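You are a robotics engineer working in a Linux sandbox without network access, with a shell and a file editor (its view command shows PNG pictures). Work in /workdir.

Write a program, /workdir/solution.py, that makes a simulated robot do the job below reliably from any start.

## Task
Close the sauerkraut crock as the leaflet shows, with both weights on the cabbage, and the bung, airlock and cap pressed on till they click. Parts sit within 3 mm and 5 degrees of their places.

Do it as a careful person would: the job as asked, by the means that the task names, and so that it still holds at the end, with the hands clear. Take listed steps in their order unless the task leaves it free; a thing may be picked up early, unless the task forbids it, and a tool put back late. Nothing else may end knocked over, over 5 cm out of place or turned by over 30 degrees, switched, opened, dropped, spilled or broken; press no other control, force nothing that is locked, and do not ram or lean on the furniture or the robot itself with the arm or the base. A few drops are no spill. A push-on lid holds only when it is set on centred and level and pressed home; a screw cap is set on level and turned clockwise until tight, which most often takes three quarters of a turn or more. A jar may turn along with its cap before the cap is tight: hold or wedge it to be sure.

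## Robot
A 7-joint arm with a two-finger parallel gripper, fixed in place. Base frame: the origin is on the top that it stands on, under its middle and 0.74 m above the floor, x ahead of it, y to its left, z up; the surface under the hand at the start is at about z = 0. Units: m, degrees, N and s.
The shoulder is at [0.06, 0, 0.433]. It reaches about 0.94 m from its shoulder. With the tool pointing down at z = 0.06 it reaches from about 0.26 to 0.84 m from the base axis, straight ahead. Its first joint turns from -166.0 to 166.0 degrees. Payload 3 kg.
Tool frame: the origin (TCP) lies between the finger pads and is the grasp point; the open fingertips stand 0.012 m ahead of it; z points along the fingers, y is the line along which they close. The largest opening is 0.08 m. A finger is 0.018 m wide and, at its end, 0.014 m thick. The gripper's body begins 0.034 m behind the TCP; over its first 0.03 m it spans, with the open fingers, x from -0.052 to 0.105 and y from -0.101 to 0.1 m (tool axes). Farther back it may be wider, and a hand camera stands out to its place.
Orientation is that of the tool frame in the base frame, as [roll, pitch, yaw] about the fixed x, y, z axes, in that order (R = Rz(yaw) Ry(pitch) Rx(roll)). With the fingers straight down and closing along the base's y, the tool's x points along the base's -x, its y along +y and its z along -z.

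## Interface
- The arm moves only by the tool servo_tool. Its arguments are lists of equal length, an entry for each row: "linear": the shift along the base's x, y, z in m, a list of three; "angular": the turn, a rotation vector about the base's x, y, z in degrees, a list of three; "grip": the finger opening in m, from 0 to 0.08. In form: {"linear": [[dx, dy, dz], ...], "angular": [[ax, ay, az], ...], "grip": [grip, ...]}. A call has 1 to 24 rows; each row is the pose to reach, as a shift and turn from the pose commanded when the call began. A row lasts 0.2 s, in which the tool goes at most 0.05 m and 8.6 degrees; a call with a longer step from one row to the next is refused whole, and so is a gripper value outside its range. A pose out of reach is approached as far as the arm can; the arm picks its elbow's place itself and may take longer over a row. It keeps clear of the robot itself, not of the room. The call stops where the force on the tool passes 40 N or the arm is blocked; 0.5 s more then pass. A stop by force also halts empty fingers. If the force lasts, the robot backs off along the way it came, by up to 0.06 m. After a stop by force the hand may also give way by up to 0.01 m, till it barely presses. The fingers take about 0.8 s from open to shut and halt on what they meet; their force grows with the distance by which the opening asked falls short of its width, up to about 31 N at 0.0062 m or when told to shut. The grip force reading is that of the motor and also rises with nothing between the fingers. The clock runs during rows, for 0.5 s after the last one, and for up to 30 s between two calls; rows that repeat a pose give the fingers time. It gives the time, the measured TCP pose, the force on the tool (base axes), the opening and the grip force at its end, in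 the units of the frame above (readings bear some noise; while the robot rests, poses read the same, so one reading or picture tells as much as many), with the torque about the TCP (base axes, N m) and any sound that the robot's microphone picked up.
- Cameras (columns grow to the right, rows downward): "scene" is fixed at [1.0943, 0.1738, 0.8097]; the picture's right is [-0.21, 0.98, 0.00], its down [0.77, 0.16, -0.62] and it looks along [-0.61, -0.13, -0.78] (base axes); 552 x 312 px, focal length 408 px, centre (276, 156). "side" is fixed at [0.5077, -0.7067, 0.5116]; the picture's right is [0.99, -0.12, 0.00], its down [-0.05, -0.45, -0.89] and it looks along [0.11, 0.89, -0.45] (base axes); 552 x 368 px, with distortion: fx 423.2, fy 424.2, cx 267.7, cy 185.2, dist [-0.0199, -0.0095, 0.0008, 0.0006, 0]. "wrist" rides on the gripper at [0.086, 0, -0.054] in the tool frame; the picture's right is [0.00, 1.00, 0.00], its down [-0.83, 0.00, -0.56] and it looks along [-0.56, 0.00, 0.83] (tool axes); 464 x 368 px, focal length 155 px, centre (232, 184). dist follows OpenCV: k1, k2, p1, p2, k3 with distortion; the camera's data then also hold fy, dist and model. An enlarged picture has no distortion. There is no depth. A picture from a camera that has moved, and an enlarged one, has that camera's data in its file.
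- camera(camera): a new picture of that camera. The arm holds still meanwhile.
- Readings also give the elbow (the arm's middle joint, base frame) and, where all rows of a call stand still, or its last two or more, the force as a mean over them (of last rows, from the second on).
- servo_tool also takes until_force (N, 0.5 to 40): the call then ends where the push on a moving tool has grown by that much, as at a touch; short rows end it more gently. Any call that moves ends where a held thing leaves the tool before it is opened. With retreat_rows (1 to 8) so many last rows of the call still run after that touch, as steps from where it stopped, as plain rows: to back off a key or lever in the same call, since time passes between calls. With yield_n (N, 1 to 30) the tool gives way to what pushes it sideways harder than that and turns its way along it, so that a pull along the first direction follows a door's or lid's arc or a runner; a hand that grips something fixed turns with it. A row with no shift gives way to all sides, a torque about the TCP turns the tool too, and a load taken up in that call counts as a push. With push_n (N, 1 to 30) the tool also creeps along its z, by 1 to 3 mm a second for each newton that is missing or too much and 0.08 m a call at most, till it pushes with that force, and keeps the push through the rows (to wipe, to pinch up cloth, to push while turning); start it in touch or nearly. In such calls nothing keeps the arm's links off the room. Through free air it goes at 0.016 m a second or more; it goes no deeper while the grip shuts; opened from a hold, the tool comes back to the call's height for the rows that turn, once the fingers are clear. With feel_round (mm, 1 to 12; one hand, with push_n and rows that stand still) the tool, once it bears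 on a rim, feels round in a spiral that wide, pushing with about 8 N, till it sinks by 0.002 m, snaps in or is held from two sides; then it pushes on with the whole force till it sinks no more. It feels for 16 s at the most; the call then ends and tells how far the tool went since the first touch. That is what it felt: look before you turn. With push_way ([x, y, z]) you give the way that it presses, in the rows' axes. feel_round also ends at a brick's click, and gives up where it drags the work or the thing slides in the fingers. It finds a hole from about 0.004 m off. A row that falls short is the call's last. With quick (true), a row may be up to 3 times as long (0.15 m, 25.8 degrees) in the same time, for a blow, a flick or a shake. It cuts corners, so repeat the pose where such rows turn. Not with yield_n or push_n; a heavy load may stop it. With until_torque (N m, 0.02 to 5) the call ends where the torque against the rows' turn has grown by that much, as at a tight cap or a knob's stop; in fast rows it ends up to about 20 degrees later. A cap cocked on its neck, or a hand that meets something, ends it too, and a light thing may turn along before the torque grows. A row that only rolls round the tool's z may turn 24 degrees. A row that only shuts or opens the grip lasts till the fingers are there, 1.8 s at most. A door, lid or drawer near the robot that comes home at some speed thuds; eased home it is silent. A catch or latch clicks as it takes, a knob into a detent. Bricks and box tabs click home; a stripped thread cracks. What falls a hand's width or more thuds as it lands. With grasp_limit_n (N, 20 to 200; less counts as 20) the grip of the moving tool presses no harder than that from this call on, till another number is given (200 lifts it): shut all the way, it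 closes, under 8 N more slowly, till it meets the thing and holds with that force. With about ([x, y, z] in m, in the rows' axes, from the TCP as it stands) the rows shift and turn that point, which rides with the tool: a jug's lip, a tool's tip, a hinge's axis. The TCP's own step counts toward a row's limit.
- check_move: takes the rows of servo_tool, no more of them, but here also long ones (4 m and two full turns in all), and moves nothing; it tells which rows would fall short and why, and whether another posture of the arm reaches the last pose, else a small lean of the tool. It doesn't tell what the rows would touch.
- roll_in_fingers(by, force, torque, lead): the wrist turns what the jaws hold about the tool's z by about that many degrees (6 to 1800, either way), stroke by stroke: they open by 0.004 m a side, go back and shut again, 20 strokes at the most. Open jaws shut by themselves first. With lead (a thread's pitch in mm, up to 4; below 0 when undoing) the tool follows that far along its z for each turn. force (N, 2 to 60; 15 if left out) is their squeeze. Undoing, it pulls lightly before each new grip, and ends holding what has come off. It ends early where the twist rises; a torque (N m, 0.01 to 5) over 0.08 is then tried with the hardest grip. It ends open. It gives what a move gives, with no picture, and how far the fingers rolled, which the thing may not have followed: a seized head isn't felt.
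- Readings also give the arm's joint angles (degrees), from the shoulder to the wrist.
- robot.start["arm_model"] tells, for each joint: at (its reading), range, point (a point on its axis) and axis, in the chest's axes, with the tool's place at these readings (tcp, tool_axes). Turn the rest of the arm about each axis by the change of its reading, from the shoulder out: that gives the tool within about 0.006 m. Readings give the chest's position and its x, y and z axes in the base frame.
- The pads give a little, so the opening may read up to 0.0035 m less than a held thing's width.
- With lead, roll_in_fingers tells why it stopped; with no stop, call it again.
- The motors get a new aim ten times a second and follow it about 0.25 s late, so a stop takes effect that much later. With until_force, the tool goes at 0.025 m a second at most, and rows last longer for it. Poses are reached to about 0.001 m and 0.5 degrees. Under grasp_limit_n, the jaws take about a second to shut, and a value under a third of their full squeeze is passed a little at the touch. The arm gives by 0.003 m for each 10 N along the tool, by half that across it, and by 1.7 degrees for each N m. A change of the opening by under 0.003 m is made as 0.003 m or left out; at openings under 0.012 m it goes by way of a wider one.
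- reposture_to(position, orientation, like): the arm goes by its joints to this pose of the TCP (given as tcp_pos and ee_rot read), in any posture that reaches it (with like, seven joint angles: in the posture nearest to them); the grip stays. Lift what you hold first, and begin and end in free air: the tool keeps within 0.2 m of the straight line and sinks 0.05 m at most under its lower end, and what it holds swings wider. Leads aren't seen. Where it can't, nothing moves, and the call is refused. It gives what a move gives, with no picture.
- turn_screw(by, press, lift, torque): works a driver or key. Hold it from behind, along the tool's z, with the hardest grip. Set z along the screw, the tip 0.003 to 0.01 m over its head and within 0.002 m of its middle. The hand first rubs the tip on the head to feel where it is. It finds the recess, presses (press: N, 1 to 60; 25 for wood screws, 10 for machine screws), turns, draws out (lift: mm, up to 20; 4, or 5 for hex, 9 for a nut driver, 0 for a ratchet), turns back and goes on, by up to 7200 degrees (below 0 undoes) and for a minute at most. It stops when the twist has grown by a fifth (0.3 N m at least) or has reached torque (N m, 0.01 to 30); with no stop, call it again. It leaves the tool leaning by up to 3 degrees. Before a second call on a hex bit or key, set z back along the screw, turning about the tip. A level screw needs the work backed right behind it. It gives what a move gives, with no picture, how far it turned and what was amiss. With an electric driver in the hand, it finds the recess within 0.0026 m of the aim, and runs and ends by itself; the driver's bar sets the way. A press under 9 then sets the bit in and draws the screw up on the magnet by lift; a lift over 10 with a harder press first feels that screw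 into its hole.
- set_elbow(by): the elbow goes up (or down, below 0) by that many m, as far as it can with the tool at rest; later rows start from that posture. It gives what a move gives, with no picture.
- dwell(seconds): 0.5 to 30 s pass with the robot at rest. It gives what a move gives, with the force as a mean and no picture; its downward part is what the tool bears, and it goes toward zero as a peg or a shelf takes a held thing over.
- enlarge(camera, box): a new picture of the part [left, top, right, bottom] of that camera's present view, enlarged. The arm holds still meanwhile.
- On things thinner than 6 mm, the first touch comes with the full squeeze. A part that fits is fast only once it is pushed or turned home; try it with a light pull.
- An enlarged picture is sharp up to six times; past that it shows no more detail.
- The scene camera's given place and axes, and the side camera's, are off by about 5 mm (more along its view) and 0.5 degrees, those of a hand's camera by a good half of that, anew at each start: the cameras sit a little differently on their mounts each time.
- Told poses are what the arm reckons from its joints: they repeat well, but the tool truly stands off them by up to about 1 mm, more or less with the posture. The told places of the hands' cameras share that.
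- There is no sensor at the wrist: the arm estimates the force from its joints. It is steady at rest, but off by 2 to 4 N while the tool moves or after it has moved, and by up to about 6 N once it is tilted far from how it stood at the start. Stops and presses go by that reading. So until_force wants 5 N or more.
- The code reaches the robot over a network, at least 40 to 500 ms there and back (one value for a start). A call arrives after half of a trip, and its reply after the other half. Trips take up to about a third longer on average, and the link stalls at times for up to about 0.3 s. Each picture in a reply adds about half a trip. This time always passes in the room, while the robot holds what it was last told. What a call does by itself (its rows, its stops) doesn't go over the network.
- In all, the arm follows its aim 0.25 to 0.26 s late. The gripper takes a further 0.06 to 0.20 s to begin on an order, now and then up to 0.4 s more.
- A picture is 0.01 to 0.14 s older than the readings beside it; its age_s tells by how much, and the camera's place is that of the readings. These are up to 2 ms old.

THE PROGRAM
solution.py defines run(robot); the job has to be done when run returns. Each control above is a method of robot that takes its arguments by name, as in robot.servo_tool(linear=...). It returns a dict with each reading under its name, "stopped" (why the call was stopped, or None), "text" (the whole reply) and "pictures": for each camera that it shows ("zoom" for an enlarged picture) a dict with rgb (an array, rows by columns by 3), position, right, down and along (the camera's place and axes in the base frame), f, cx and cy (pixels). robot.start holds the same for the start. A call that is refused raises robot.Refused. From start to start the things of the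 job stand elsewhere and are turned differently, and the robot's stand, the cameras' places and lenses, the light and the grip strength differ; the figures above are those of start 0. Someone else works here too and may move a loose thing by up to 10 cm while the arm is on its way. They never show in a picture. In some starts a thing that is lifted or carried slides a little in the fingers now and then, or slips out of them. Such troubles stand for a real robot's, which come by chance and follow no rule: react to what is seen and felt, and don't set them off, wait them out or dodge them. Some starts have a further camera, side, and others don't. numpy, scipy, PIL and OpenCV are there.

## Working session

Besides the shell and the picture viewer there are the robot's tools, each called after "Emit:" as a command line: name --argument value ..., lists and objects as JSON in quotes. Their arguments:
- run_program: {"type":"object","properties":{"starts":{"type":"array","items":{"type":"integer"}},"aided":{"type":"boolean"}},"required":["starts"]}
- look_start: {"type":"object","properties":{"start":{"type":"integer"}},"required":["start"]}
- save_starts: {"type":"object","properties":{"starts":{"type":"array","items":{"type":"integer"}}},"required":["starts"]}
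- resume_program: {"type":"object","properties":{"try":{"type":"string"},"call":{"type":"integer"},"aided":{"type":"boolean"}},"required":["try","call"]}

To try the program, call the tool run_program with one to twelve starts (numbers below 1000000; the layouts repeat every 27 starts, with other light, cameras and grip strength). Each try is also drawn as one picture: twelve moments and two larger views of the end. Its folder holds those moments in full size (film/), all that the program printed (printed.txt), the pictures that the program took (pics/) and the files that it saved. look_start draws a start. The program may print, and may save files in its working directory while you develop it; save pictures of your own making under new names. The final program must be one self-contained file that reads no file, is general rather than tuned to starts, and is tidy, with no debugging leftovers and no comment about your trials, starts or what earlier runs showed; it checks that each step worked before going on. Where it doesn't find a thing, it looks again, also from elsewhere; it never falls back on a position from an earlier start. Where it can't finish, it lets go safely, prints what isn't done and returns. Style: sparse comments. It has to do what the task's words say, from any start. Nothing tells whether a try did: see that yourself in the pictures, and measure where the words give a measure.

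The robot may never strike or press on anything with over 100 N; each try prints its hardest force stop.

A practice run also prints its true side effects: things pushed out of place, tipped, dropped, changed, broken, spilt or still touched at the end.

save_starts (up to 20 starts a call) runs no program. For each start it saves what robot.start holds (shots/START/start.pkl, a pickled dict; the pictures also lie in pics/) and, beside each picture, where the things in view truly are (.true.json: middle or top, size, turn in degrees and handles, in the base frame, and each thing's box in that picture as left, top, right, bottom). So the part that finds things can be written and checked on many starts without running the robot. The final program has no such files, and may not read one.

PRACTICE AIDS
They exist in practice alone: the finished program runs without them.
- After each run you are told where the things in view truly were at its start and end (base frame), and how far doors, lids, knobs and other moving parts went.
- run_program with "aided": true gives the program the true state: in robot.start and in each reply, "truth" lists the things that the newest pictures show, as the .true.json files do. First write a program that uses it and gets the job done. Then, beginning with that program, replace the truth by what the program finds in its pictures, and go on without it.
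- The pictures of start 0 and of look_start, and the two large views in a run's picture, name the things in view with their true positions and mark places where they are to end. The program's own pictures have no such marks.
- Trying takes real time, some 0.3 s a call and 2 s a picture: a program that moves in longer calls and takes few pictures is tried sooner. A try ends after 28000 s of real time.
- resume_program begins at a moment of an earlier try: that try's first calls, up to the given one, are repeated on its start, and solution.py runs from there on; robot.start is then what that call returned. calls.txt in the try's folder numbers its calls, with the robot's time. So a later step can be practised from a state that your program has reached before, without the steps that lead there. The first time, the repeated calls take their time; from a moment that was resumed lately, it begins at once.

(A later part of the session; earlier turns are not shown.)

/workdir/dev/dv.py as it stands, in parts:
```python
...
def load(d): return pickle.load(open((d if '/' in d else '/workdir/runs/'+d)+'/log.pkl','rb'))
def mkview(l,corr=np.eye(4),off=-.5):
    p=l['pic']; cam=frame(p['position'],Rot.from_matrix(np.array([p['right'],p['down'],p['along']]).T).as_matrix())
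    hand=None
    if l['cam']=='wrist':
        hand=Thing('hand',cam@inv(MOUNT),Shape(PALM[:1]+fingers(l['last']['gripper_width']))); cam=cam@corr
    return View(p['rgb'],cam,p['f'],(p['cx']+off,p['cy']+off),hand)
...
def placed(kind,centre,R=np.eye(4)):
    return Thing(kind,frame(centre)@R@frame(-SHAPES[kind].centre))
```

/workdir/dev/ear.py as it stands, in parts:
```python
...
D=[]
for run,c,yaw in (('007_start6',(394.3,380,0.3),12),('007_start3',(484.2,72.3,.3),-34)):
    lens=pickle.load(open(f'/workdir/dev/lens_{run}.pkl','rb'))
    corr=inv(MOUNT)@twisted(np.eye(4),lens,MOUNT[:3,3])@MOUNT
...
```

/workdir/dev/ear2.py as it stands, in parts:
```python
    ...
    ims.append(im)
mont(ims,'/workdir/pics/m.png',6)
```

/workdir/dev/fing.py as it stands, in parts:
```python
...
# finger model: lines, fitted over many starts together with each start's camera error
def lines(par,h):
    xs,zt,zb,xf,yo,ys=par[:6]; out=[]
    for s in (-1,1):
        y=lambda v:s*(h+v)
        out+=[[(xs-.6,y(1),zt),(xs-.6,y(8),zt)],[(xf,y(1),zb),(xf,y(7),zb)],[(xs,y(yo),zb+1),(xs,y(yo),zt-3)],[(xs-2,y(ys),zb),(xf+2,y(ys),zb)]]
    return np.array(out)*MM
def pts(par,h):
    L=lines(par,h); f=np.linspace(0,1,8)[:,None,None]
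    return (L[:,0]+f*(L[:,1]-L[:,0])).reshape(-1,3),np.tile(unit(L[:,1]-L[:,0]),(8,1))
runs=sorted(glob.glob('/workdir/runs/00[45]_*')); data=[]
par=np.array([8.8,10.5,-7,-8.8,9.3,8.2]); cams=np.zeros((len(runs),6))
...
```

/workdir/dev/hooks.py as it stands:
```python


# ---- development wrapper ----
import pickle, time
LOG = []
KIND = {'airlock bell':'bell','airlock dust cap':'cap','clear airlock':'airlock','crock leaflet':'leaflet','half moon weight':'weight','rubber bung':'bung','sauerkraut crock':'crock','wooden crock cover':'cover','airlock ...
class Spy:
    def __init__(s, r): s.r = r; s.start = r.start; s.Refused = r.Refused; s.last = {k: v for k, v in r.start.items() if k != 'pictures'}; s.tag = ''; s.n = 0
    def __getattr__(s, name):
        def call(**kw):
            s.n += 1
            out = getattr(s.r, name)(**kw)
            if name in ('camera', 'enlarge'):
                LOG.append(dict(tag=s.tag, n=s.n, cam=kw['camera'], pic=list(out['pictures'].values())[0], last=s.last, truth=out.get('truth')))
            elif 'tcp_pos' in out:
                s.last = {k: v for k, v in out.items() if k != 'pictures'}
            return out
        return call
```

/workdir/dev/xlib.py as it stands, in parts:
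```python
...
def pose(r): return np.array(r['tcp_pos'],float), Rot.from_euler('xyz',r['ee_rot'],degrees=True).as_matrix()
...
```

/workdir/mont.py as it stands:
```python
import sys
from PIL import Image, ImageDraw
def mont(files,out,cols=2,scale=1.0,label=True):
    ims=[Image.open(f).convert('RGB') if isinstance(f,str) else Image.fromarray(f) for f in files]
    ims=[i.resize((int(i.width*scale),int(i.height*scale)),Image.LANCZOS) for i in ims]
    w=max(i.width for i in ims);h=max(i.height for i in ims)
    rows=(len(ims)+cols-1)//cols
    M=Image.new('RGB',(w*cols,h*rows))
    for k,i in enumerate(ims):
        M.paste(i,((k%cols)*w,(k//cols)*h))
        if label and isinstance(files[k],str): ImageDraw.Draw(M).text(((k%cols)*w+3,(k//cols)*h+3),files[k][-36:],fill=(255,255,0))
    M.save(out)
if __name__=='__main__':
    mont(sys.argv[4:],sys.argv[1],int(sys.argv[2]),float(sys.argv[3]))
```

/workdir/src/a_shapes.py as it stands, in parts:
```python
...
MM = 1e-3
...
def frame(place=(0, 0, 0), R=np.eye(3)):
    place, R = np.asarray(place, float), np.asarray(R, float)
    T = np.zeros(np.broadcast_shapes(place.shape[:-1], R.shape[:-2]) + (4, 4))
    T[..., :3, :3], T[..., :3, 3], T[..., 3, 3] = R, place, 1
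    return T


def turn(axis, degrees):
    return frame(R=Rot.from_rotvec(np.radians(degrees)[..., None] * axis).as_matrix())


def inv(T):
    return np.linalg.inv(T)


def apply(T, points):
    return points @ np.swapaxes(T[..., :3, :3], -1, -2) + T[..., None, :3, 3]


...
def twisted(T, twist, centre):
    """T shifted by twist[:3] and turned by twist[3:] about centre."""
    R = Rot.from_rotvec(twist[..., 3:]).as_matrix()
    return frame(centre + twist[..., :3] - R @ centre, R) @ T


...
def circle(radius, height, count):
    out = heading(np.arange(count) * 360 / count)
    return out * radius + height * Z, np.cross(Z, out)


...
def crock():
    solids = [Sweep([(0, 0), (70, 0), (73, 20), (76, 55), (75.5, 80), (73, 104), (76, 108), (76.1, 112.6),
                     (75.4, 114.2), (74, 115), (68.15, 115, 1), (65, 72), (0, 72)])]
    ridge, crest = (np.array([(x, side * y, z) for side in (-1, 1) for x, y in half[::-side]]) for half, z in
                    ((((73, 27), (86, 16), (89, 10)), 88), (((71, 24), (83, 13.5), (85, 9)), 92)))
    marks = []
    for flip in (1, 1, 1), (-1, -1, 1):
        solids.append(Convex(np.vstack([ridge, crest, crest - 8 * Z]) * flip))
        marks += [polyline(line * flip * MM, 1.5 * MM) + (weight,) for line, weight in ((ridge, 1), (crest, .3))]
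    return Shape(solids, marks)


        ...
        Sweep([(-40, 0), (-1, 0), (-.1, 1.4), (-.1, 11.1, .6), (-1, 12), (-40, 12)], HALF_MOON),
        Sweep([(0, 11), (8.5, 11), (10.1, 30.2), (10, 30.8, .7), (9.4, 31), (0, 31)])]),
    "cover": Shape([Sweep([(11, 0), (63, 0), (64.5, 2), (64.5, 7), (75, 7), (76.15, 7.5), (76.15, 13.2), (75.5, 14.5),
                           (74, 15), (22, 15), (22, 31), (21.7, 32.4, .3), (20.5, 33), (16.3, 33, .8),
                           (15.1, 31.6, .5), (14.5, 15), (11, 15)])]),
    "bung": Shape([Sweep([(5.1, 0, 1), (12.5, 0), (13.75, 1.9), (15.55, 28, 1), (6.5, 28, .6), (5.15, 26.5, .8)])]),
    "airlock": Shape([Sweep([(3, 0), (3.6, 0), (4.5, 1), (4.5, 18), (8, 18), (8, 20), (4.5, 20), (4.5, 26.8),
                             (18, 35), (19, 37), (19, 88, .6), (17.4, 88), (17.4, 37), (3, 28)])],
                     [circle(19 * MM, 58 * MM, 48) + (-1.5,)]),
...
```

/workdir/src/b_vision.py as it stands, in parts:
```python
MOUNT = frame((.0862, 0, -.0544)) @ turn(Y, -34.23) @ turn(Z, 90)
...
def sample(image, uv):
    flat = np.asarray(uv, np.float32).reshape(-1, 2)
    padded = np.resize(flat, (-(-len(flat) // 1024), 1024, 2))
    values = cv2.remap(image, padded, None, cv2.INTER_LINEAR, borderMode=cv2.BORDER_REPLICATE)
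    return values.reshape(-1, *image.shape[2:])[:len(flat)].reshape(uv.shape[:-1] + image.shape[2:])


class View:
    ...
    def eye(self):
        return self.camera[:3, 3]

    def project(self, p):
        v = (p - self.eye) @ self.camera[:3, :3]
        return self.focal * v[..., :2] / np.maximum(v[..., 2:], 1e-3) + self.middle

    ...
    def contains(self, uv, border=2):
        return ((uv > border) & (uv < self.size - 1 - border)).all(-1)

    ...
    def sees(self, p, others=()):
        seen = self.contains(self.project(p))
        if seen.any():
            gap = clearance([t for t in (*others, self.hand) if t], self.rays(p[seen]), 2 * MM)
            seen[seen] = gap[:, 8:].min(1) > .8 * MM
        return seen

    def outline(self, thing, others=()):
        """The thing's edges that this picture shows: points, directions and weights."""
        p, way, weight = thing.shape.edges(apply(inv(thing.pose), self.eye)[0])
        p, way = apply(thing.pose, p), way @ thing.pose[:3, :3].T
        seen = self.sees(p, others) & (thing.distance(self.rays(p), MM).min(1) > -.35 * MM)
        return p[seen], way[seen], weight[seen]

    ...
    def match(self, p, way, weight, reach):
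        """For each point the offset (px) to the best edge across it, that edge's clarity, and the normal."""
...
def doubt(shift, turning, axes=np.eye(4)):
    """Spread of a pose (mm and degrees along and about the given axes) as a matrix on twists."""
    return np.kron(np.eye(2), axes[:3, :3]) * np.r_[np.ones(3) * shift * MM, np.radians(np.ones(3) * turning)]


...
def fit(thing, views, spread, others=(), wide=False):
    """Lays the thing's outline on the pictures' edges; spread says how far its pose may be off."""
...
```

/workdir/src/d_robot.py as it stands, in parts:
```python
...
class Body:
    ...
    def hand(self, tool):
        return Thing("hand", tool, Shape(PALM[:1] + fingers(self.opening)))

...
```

```bash
cd /workdir && python3 - <<'E'
s=open('src/a_shapes.py').read()
s=s.replace("(3, 0), (3.6, 0), (4.5, 1), (4.5, 18), (8, 18), (8, 20), (4.5, 20), (4.5, 26.8),\n                             (18, 35), (19, 37), (19, 88, .6), (17.4, 88), (17.4, 37), (3, 28)","(3, 0), (3.8, 0), (4.8, 1.1), (4.8, 18), (8, 18), (8, 20.2), (4.8, 20.2), (4.8, 27.4),\n                             (18, 35.4), (19, 37), (19, 88, .6), (17, 88), (17, 37), (3, 29)")
s=s.replace("(73, 104), (76, 108), (76.1, 112.6),\n                     (75.4, 114.2)","(73, 102), (75.8, 106.7), (75.9, 113.3),\n                     (75.3, 114.4)").replace("(75.5, 80)","(75.2, 80)")
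s=s.replace("(0, 11), (8.5, 11), (10.1, 30.2), (10, 30.8, .7)","(0, 11), (8.8, 11), (8.8, 12), (10.15, 30.1), (10.1, 30.6, .7)")
s=s.replace("(76.15, 7.5), (76.15, 13.2), (75.5, 14.5)","(76.2, 7.7), (76.2, 13), (75.5, 14.4)").replace("(16.3, 33, .8),\n                           (15.1, 31.6, .5)","(16.3, 33.3, .8),\n                           (15, 31.6)").replace("(20.5, 33), (16.3","(20.5, 33.2), (16.3")
open('src/a_shapes.py','w').write(s)
E
cat > dev/fing2.py <<'E'
from dv import *
from scipy.optimize import least_squares
src=open('/workdir/dev/fing.py').read(); exec(src[src.index('def lines'):src.index('runs=sorted')])
D=[]
for run in ('007_start6','007_start3'):
    lens=pickle.load(open(f'/workdir/dev/lens_{run}.pkl','rb'))
    corr=inv(MOUNT)@twisted(np.eye(4),lens,MOUNT[:3,3])@MOUNT
    D+=[(mkview(l,corr),l['last']['gripper_width']*500) for l in load(run) if l['tag']=='fing']
par=np.array([8.8,10.5,-7,-8.8,9.3,8.2])
for reach in (8,5,3,2,1.5):
    obs=[]
    for v,h in D:
        p,w=pts(par,h); P=apply(v.hand.pose,p); uv=v.project(P); o,cl,n=v.match(P,w@v.hand.pose[:3,:3].T,np.ones(len(p)),reach)
        obs.append((v,h,uv+o[:,None]*n,n,cl*v.contains(uv)))
    res=lambda x:np.concatenate([((v.project(apply(v.hand.pose,pts(x,h)[0]))-u)*n).sum(1)*cl*.5 for v,h,u,n,cl in obs]+[(x-[8.8,10.5,-7,-8.8,9.3,8.2])*1.])
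    s=least_squares(res,par,loss='soft_l1',f_scale=.5); par=s.x; print(par,np.median(np.abs(s.fun)))
print(s.fun[:-6].reshape(6,8,8).mean(1)*2)
ims=[]
for v,h in D:
    im=cv2.resize(((v.rgb/255.)**.5*255).astype(np.uint8),None,fx=1.4,fy=1.4)
    for u in v.project(apply(v.hand.pose,pts(par,h)[0])): cv2.circle(im,tuple(np.round(((u+.5)*1.4-.5)*8).astype(int)),8,(0,255,0),-1,cv2.LINE_AA,3)
    ims.append(im)
mont(ims,'/workdir/pics/m.png',3)
E
python3 dev/fing2.py
```

```text
[11.14  7.24 -8.38 -5.04  8.14  6.81] 0.3042203250240416
[11.17  7.19 -8.44 -4.94  8.14  6.76] 0.2687775087411127
[11.18  7.18 -8.45 -4.92  8.14  6.76] 0.27003041109506926
[11.18  7.18 -8.44 -4.95  8.14  6.75] 0.2717883439007308
[11.15  7.2  -8.4  -5.01  8.15  6.75] 0.2638461166303386
[[-0.28 -0.17  0.85 -0.34 -0.18  0.09 -0.76  0.81]
 [-0.26 -0.   -1.81  2.13  0.08  0.06  2.15 -2.08]
 [-0.21  0.1   0.72 -0.79  0.57 -0.02 -0.53  0.51]
 [ 0.26  0.11  2.74 -2.96 -0.63 -0.04  1.75 -1.94]
 [-0.09  0.12 -0.48  0.63  0.07 -0.03  3.06 -0.78]
 [-0.02  0.1   1.46 -1.51  0.06 -0.07  0.35 -0.78]]
```

View /workdir/pics/m.png

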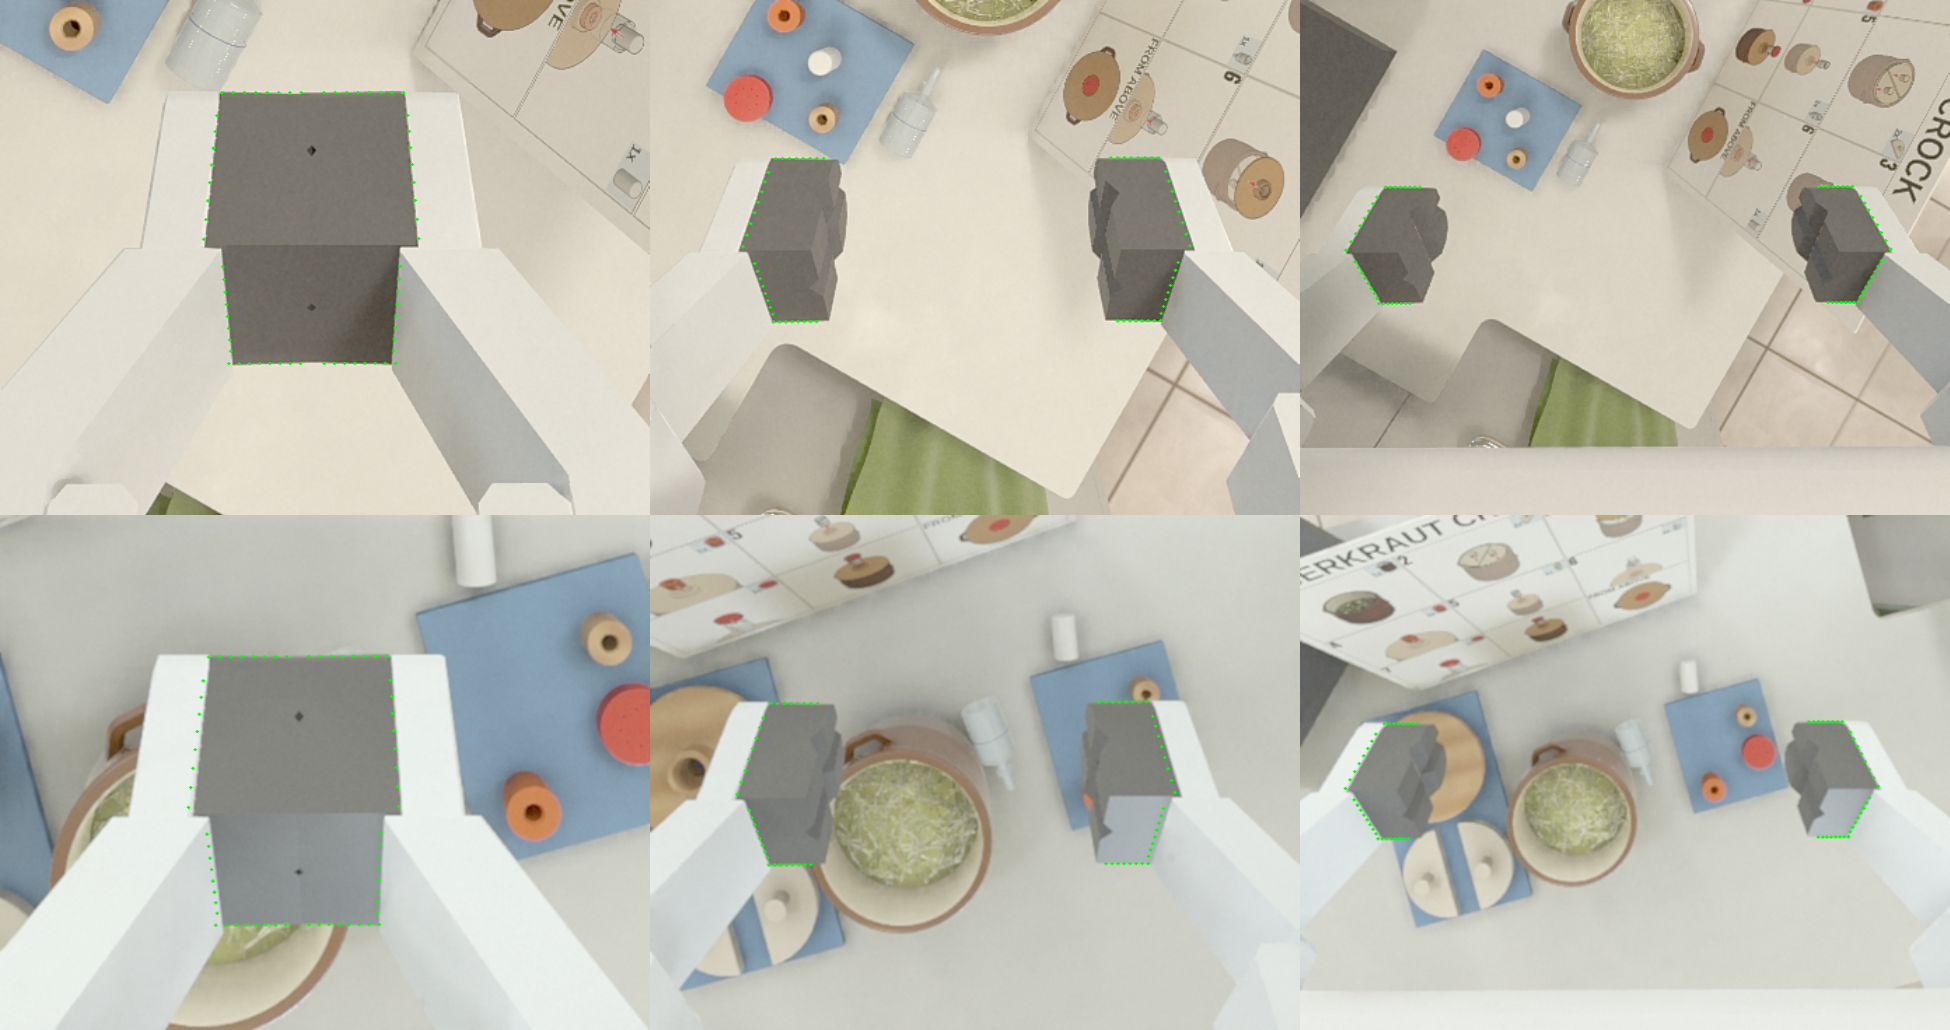

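```bash
cd /workdir && python3 - <<'E'
import sys,json; sys.path.insert(0,'dev')
from dv import *
exec(open('dev/hooks.py').read())
A={}
for s in range(20):
    th={}
    for f in glob.glob(f'shots/{s}/pics/*.true.json'):
        for t in json.load(open(f))['things']: th[(KIND.get(t['name'],t['name']),tuple(t['centre']))]=t
    st=pickle.load(open(f'shots/{s}/start.pkl','rb'))
    T={}
    for (k,c),t in th.items(): T.setdefault(k,[]).append(t)
    A[s]=T
    g=lambda k:np.array(T[k][0]['centre']) if k in T else np.full(3,np.nan)
    c=g('crock'); lf=inv(frame(g('leaflet'))@turn(Z,T['leaflet'][0]['yaw']))
    d=lambda a,b:round(1000*np.linalg.norm((g(a)-g(b))[:2])) if a in T and b in T else -1
    print(s,'crock',c[:2],'tcp',np.array(st['tcp_pos'][:2]),'in leaf',apply(lf,c)[0][:2],'boards',d('crock','large board'),d('crock','small board'),'parts',[d('small board',k) for k in ('airlock','bell','bung','cap')],[k for k in T if k not in KIND.values()],[k for k in KIND.values() if k not in T])
pickle.dump(A,open('dev/truth.pkl','wb'))
L=load('005_start7'); print([(i,l['tag']) for i,l in enumerate(L)]); print(type(L[-1]['truth']))
E
python3 - <<'E'
import sys; sys.path.insert(0,'/workdir/dev')
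from dv import *
R=sorted(glob.glob('/workdir/runs/00[45]_*'))
mont([load(r)[0]['pic']['rgb'] for r in R],'/workdir/pics/m.png',4,1); print([r[-7:] for r in R])
E
```

```text
0 crock [0.48 0.17] tcp [0.35 0.34] in leaf [ 0.01 -0.23] boards -1 -1 parts [-1, -1, -1, -1] [] ['small board', 'large board']
1 crock [0.32 0.46] tcp [0.22 0.47] in leaf [ 0.02 -0.28] boards 208 199 parts [80, 68, 42, 97] [] []
2 crock [0.32 0.46] tcp [-0.03  0.48] in leaf [ 0.   -0.26] boards -1 -1 parts [-1, -1, -1, -1] [] ['small board', 'large board']
3 crock [0.48 0.07] tcp [0.48 0.01] in leaf [-0.03 -0.29] boards 195 211 parts [124, 115, 53, 43] [] []
4 crock [0.3 0.4] tcp [0.3  0.45] in leaf [-0.   -0.31] boards 200 206 parts [127, 13, 53, 103] [] []
5 crock [0.27 0.47] tcp [0.36 0.32] in leaf [ 0.01 -0.23] boards 231 201 parts [86, 74, 31, 100] [] []
6 crock [0.4  0.38] tcp [0.41 0.14] in leaf [ 0.07 -0.22] boards -1 208 parts [116, 21, 53, 67] [] ['large board']
7 crock [0.24 0.46] tcp [0.32 0.43] in leaf [-0.09 -0.22] boards 209 209 parts [161, 106, 42, 104] [] []
8 crock [0.37 0.45] tcp [0.07 0.4 ] in leaf [-0.03 -0.32] boards -1 -1 parts [-1, -1, -1, -1] [] ['small board', 'large board']
['start12', '_start4', '_start1', 'start10', 'start11', 'start13', 'start15', 'start17', 'start19', 'start27', '_start3', '_start6', '_start7', '_start9']Traceback (most recent call last):
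  File "<stdin>", line 14, in <module>
KeyError: 'leaflet'
```

View /workdir/pics/m.png

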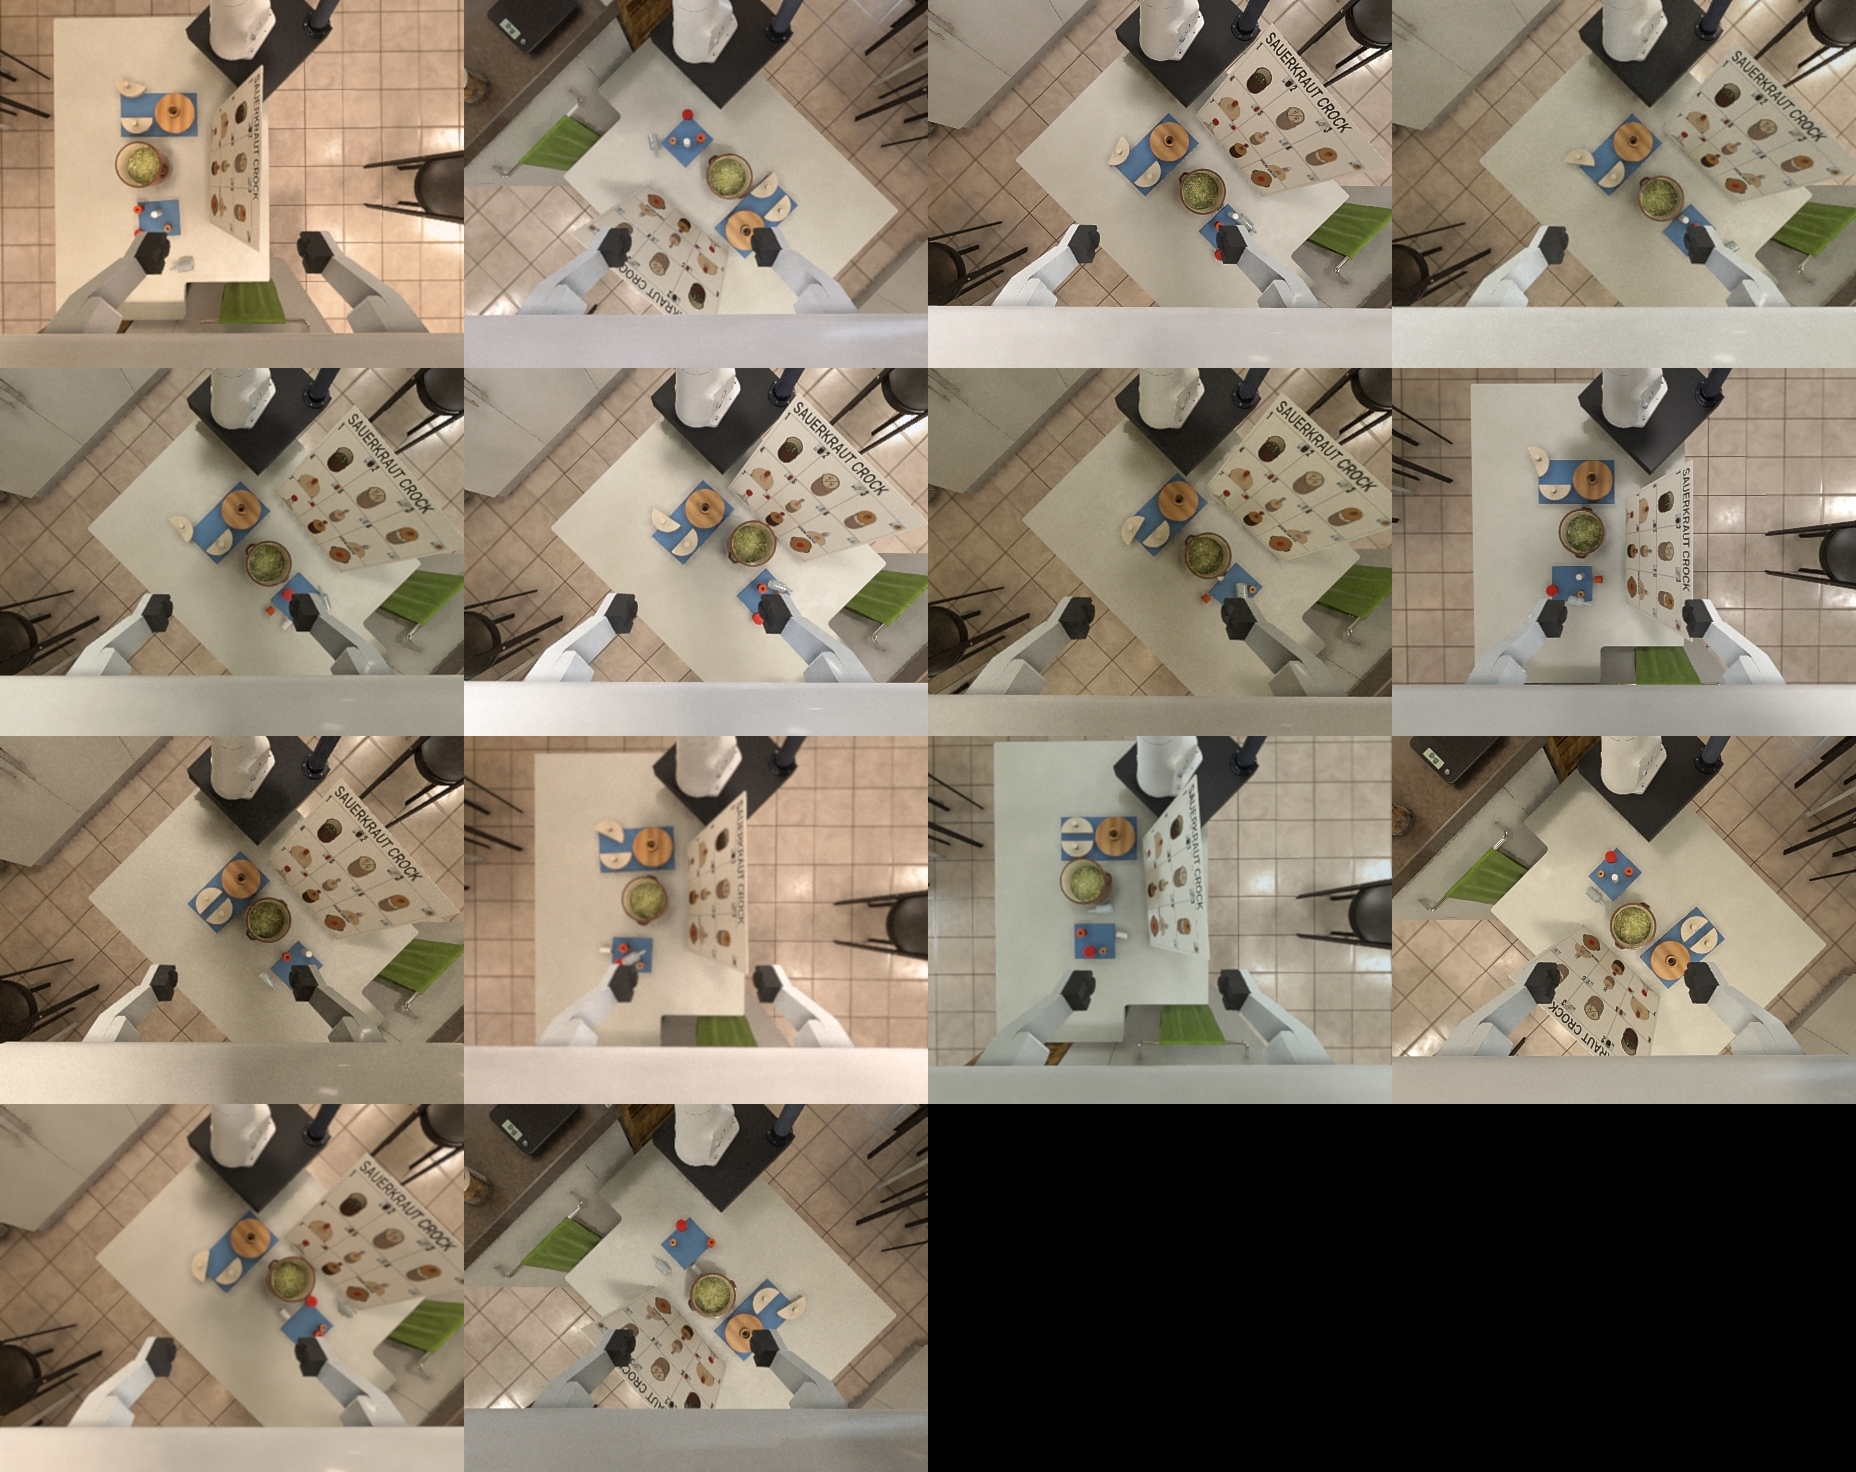

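```bash
cd /workdir && cat >> dev/dv.py <<'E'
KIND = {'airlock bell':'bell','airlock dust cap':'cap','clear airlock':'airlock','crock leaflet':'leaflet','half moon weight':'weight','rubber bung':'bung','sauerkraut crock':'crock','wooden crock cover':'cover','airlock board':'small board','crock lid board':'large board'}
def truths(s,extra=()):
    import json
    th={}
    for t in [t for f in glob.glob(f'/workdir/shots/{s%27}/pics/*.true.json') for t in json.load(open(f))['things']]+list(extra):
        if t['name'] in KIND: th[(KIND[t['name']],tuple(np.round(t['centre'],2)))]=t
    return [(k,t) for (k,c),t in th.items()]
def guesses(k,t):
    c=np.array(t['centre'])
    if k=='small board': c=c*(1,1,0)+.004*Z
    if t['tilt']>45: return [placed(k,c,turn(Z,t['yaw']+s)@turn(Y,90)) for s in (90,-90)]
    return [placed(k,c,turn(Z,t['yaw']))]
SURVEYS=sorted(glob.glob('/workdir/runs/00[45]_*'))
def startno(r): return int(r.split('start')[1])
E
cat > dev/col.py <<'E'
from dv import *
exec(open('/workdir/dev/fing.py').read().split('runs=sorted')[0].split('\n',2)[2])
out={}
for r in SURVEYS:
    L=load(r); 
    if r==SURVEYS[0]: print([(i,l['tag']) for i,l in enumerate(L)],type(L[-1]['truth']))
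    tr=L[-1]['truth']; T=truths(startno(r),tr.values() if isinstance(tr,dict) else tr)
    V={i:mkview(L[i]) for i in (0,3,5,7)}
    row={}
    c=[np.array(t['centre']) for k,t in T if k=='crock'][0]*(1,1,0)
    g=c+np.c_[np.random.default_rng(0).uniform(-.3,.3,(3000,2)),np.zeros(3000)]
    def lc(v,p):
        rgb=sample(v.rgb,v.project(p)).astype(float)+4; return np.c_[np.log(rgb[:,0]/rgb[:,1]),np.log(rgb[:,2]/rgb[:,1]),np.log(rgb.mean(1))]
    g=g[V[0].sees(g)]; ref=np.median(lc(V[0],g),0); out.setdefault('table',[]).append(ref)
    for k,t in T:
        if k=='leaflet': continue
        v=V[5 if k=='crock' else 3 if k in('cover','weight','large board') else 7]
        f=max((fit(th,[v],doubt(4,3),wide=True) for th in guesses(k,t)),key=lambda f:f.merit)
        if f.merit<.25: print(r[-8:],k,'low',f.merit); continue
        p=v.outline(f)[0]; q=f.centre+(.9 if 'board' in k else .7)*(p-f.centre)
        out.setdefault(k,[]).append(np.r_[np.median(lc(v,q),0)-ref,f.merit])
for k,a in out.items():
    a=np.array(a); print(k,len(a),'min',a.min(0),'med',np.median(a,0),'max',a.max(0))
E
python3 dev/col.py
```

```text
[(0, 'high'), (1, 'fing80'), (2, 'lbfull'), (3, 'lb'), (4, 'crockfull'), (5, 'crock'), (6, 'abfull'), (7, 'ab'), (8, 'fing0'), (9, 'fing30'), (10, 'fingL'), (11, 'fingR'), (12, 'truth')] <class 'list'>
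_start13 airlock low 0.1746039519911925
_start17 airlock low 0.1363838343810625
table 14 min [-0.01 -0.2   4.82] med [ 0.06 -0.15  5.  ] max [ 0.13 -0.09  5.13]
crock 14 min [-0.   -0.54 -0.8   0.83] med [ 0.01 -0.44 -0.71  0.85] max [ 0.02 -0.39 -0.49  0.9 ]
weight 28 min [ 0.04 -0.1  -0.03  0.57] med [ 0.05 -0.06  0.13  0.87] max [ 0.05 -0.05  0.31  0.93]
cover 14 min [ 0.22 -0.38 -0.83  0.74] med [ 0.26 -0.36 -0.6   0.83] max [ 0.28 -0.29 -0.37  0.87]
bell 14 min [-0.03  0.01 -0.18  0.67] med [-0.01  0.03  0.22  0.72] max [-0.01  0.05  0.29  0.89]
bung 14 min [ 0.8  -0.9  -1.49  0.33] med [ 0.82 -0.75 -0.54  0.79] max [ 1.01 -0.69 -0.46  0.84]
airlock 12 min [-0.08 -0.13 -0.26  0.26] med [-0.06  0.06 -0.    0.49] max [0.08 0.09 0.11 0.63]
cap 14 min [ 1.08 -0.19 -0.76  0.68] med [ 1.24 -0.14 -0.57  0.79] max [ 1.32 -0.05 -0.44  0.91]
small board 14 min [-0.32  0.29 -0.53  0.73] med [-0.31  0.31 -0.4   0.81] max [-0.29  0.33 -0.3   0.91]
large board 11 min [-0.29  0.25 -0.44  0.78] med [-0.27  0.29 -0.37  0.85] max [-0.21  0.3  -0.25  0.93]
```

```bash
cd /workdir && cat > dev/leaf.py <<'E'
from dv import *
ims=[]
for r in SURVEYS[2:10:2]:
    L=load(r); T=dict(truths(startno(r),L[-1]['truth'])); t=T['leaflet']
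    P=frame(np.array(t['centre'])*(1,1,0))@turn(Z,t['yaw']); v=mkview(L[0])
    uu,vv=np.meshgrid(np.arange(-240,240,.5),np.arange(340,-30,-.5))
    q=np.dstack([uu,-96.5+vv*.5,vv*.866]).reshape(-1,3)*MM
    im=sample(v.rgb,v.project(apply(P,q)).reshape(*uu.shape,2)).copy()
    for u in range(-200,201,50):
        for w in range(0,301,50): cv2.circle(im,((u+240)*2,(340-w)*2),2,(0,0,255),-1)
    ims.append(im)
mont(ims,'/workdir/pics/m.png',2)
E
python3 dev/leaf.py
```

```text
Traceback (most recent call last):
  File "/workdir/dev/leaf.py", line 4, in <module>
    L=load(r); T=dict(truths(startno(r),L[-1]['truth'])); t=T['leaflet']
                                                            ~^^^^^^^^^^^
KeyError: 'leaflet'
```

View /workdir/pics/m.png

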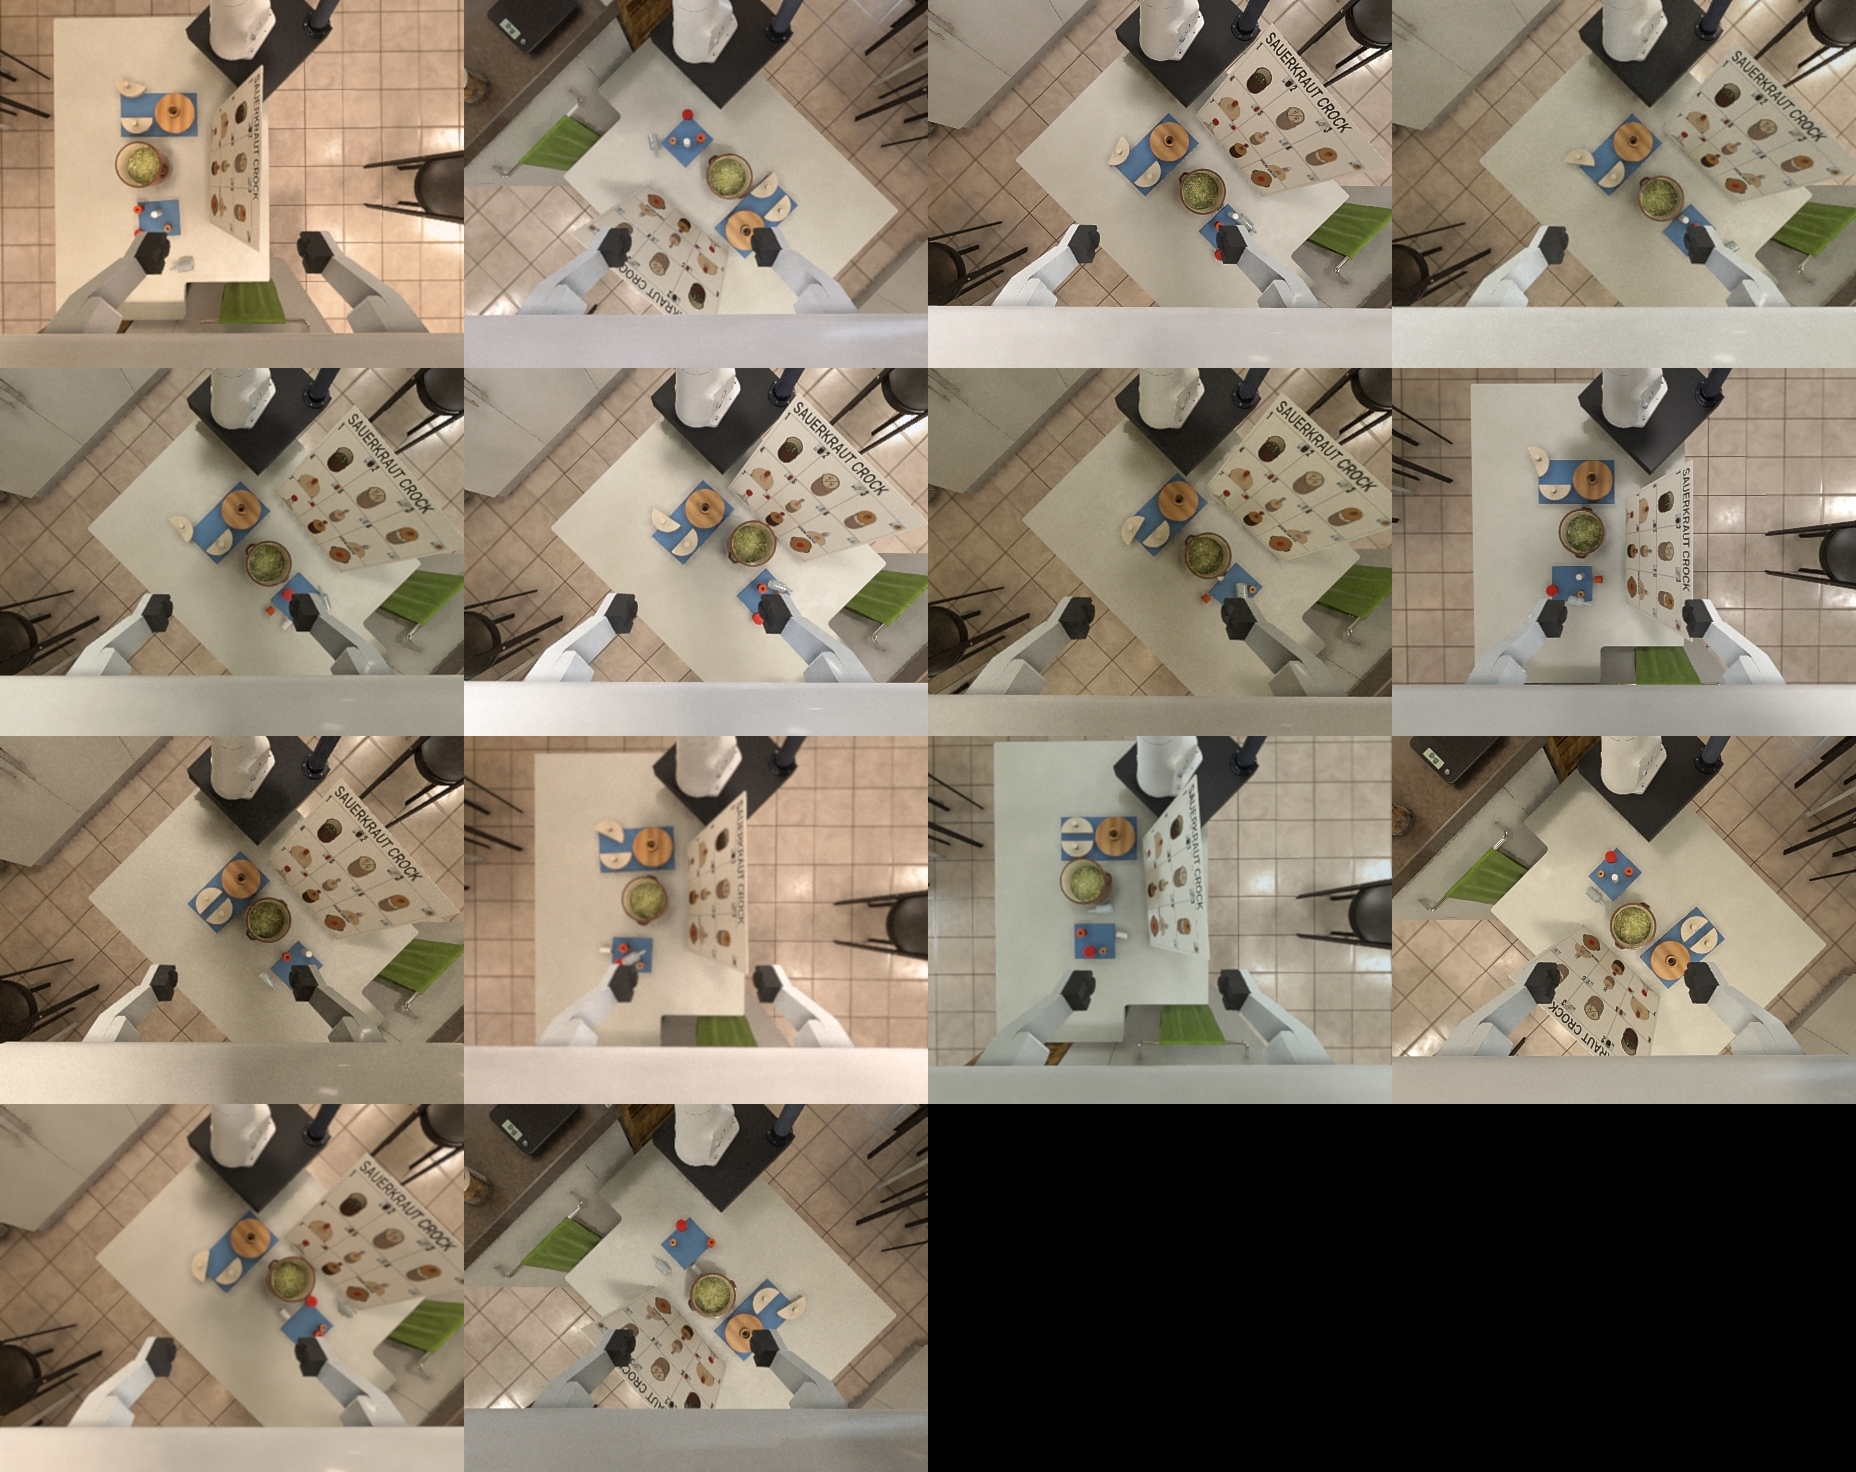

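```bash
cd /workdir && sed -i "s/SURVEYS\[2:10:2\]/[SURVEYS[i] for i in (2,12)]/" dev/leaf.py && python3 dev/leaf.py && python3 - <<'E'
import sys; sys.path.insert(0,'/workdir/dev')
from dv import *
for r in SURVEYS:
    L=load(r); T=truths(startno(r),L[-1]['truth']); print(r[-8:],len(T),set(KIND.values())-{k for k,t in T})
E
```

```text
_start12 10 {'large board'}
4_start4 11 set()
5_start1 11 set()
_start10 11 set()
_start11 11 set()
_start13 11 set()
_start15 10 {'leaflet'}
_start17 11 set()
_start19 11 set()
_start27 11 set()
5_start3 11 set()
5_start6 10 {'large board'}
5_start7 11 set()
5_start9 10 {'large board'}
```

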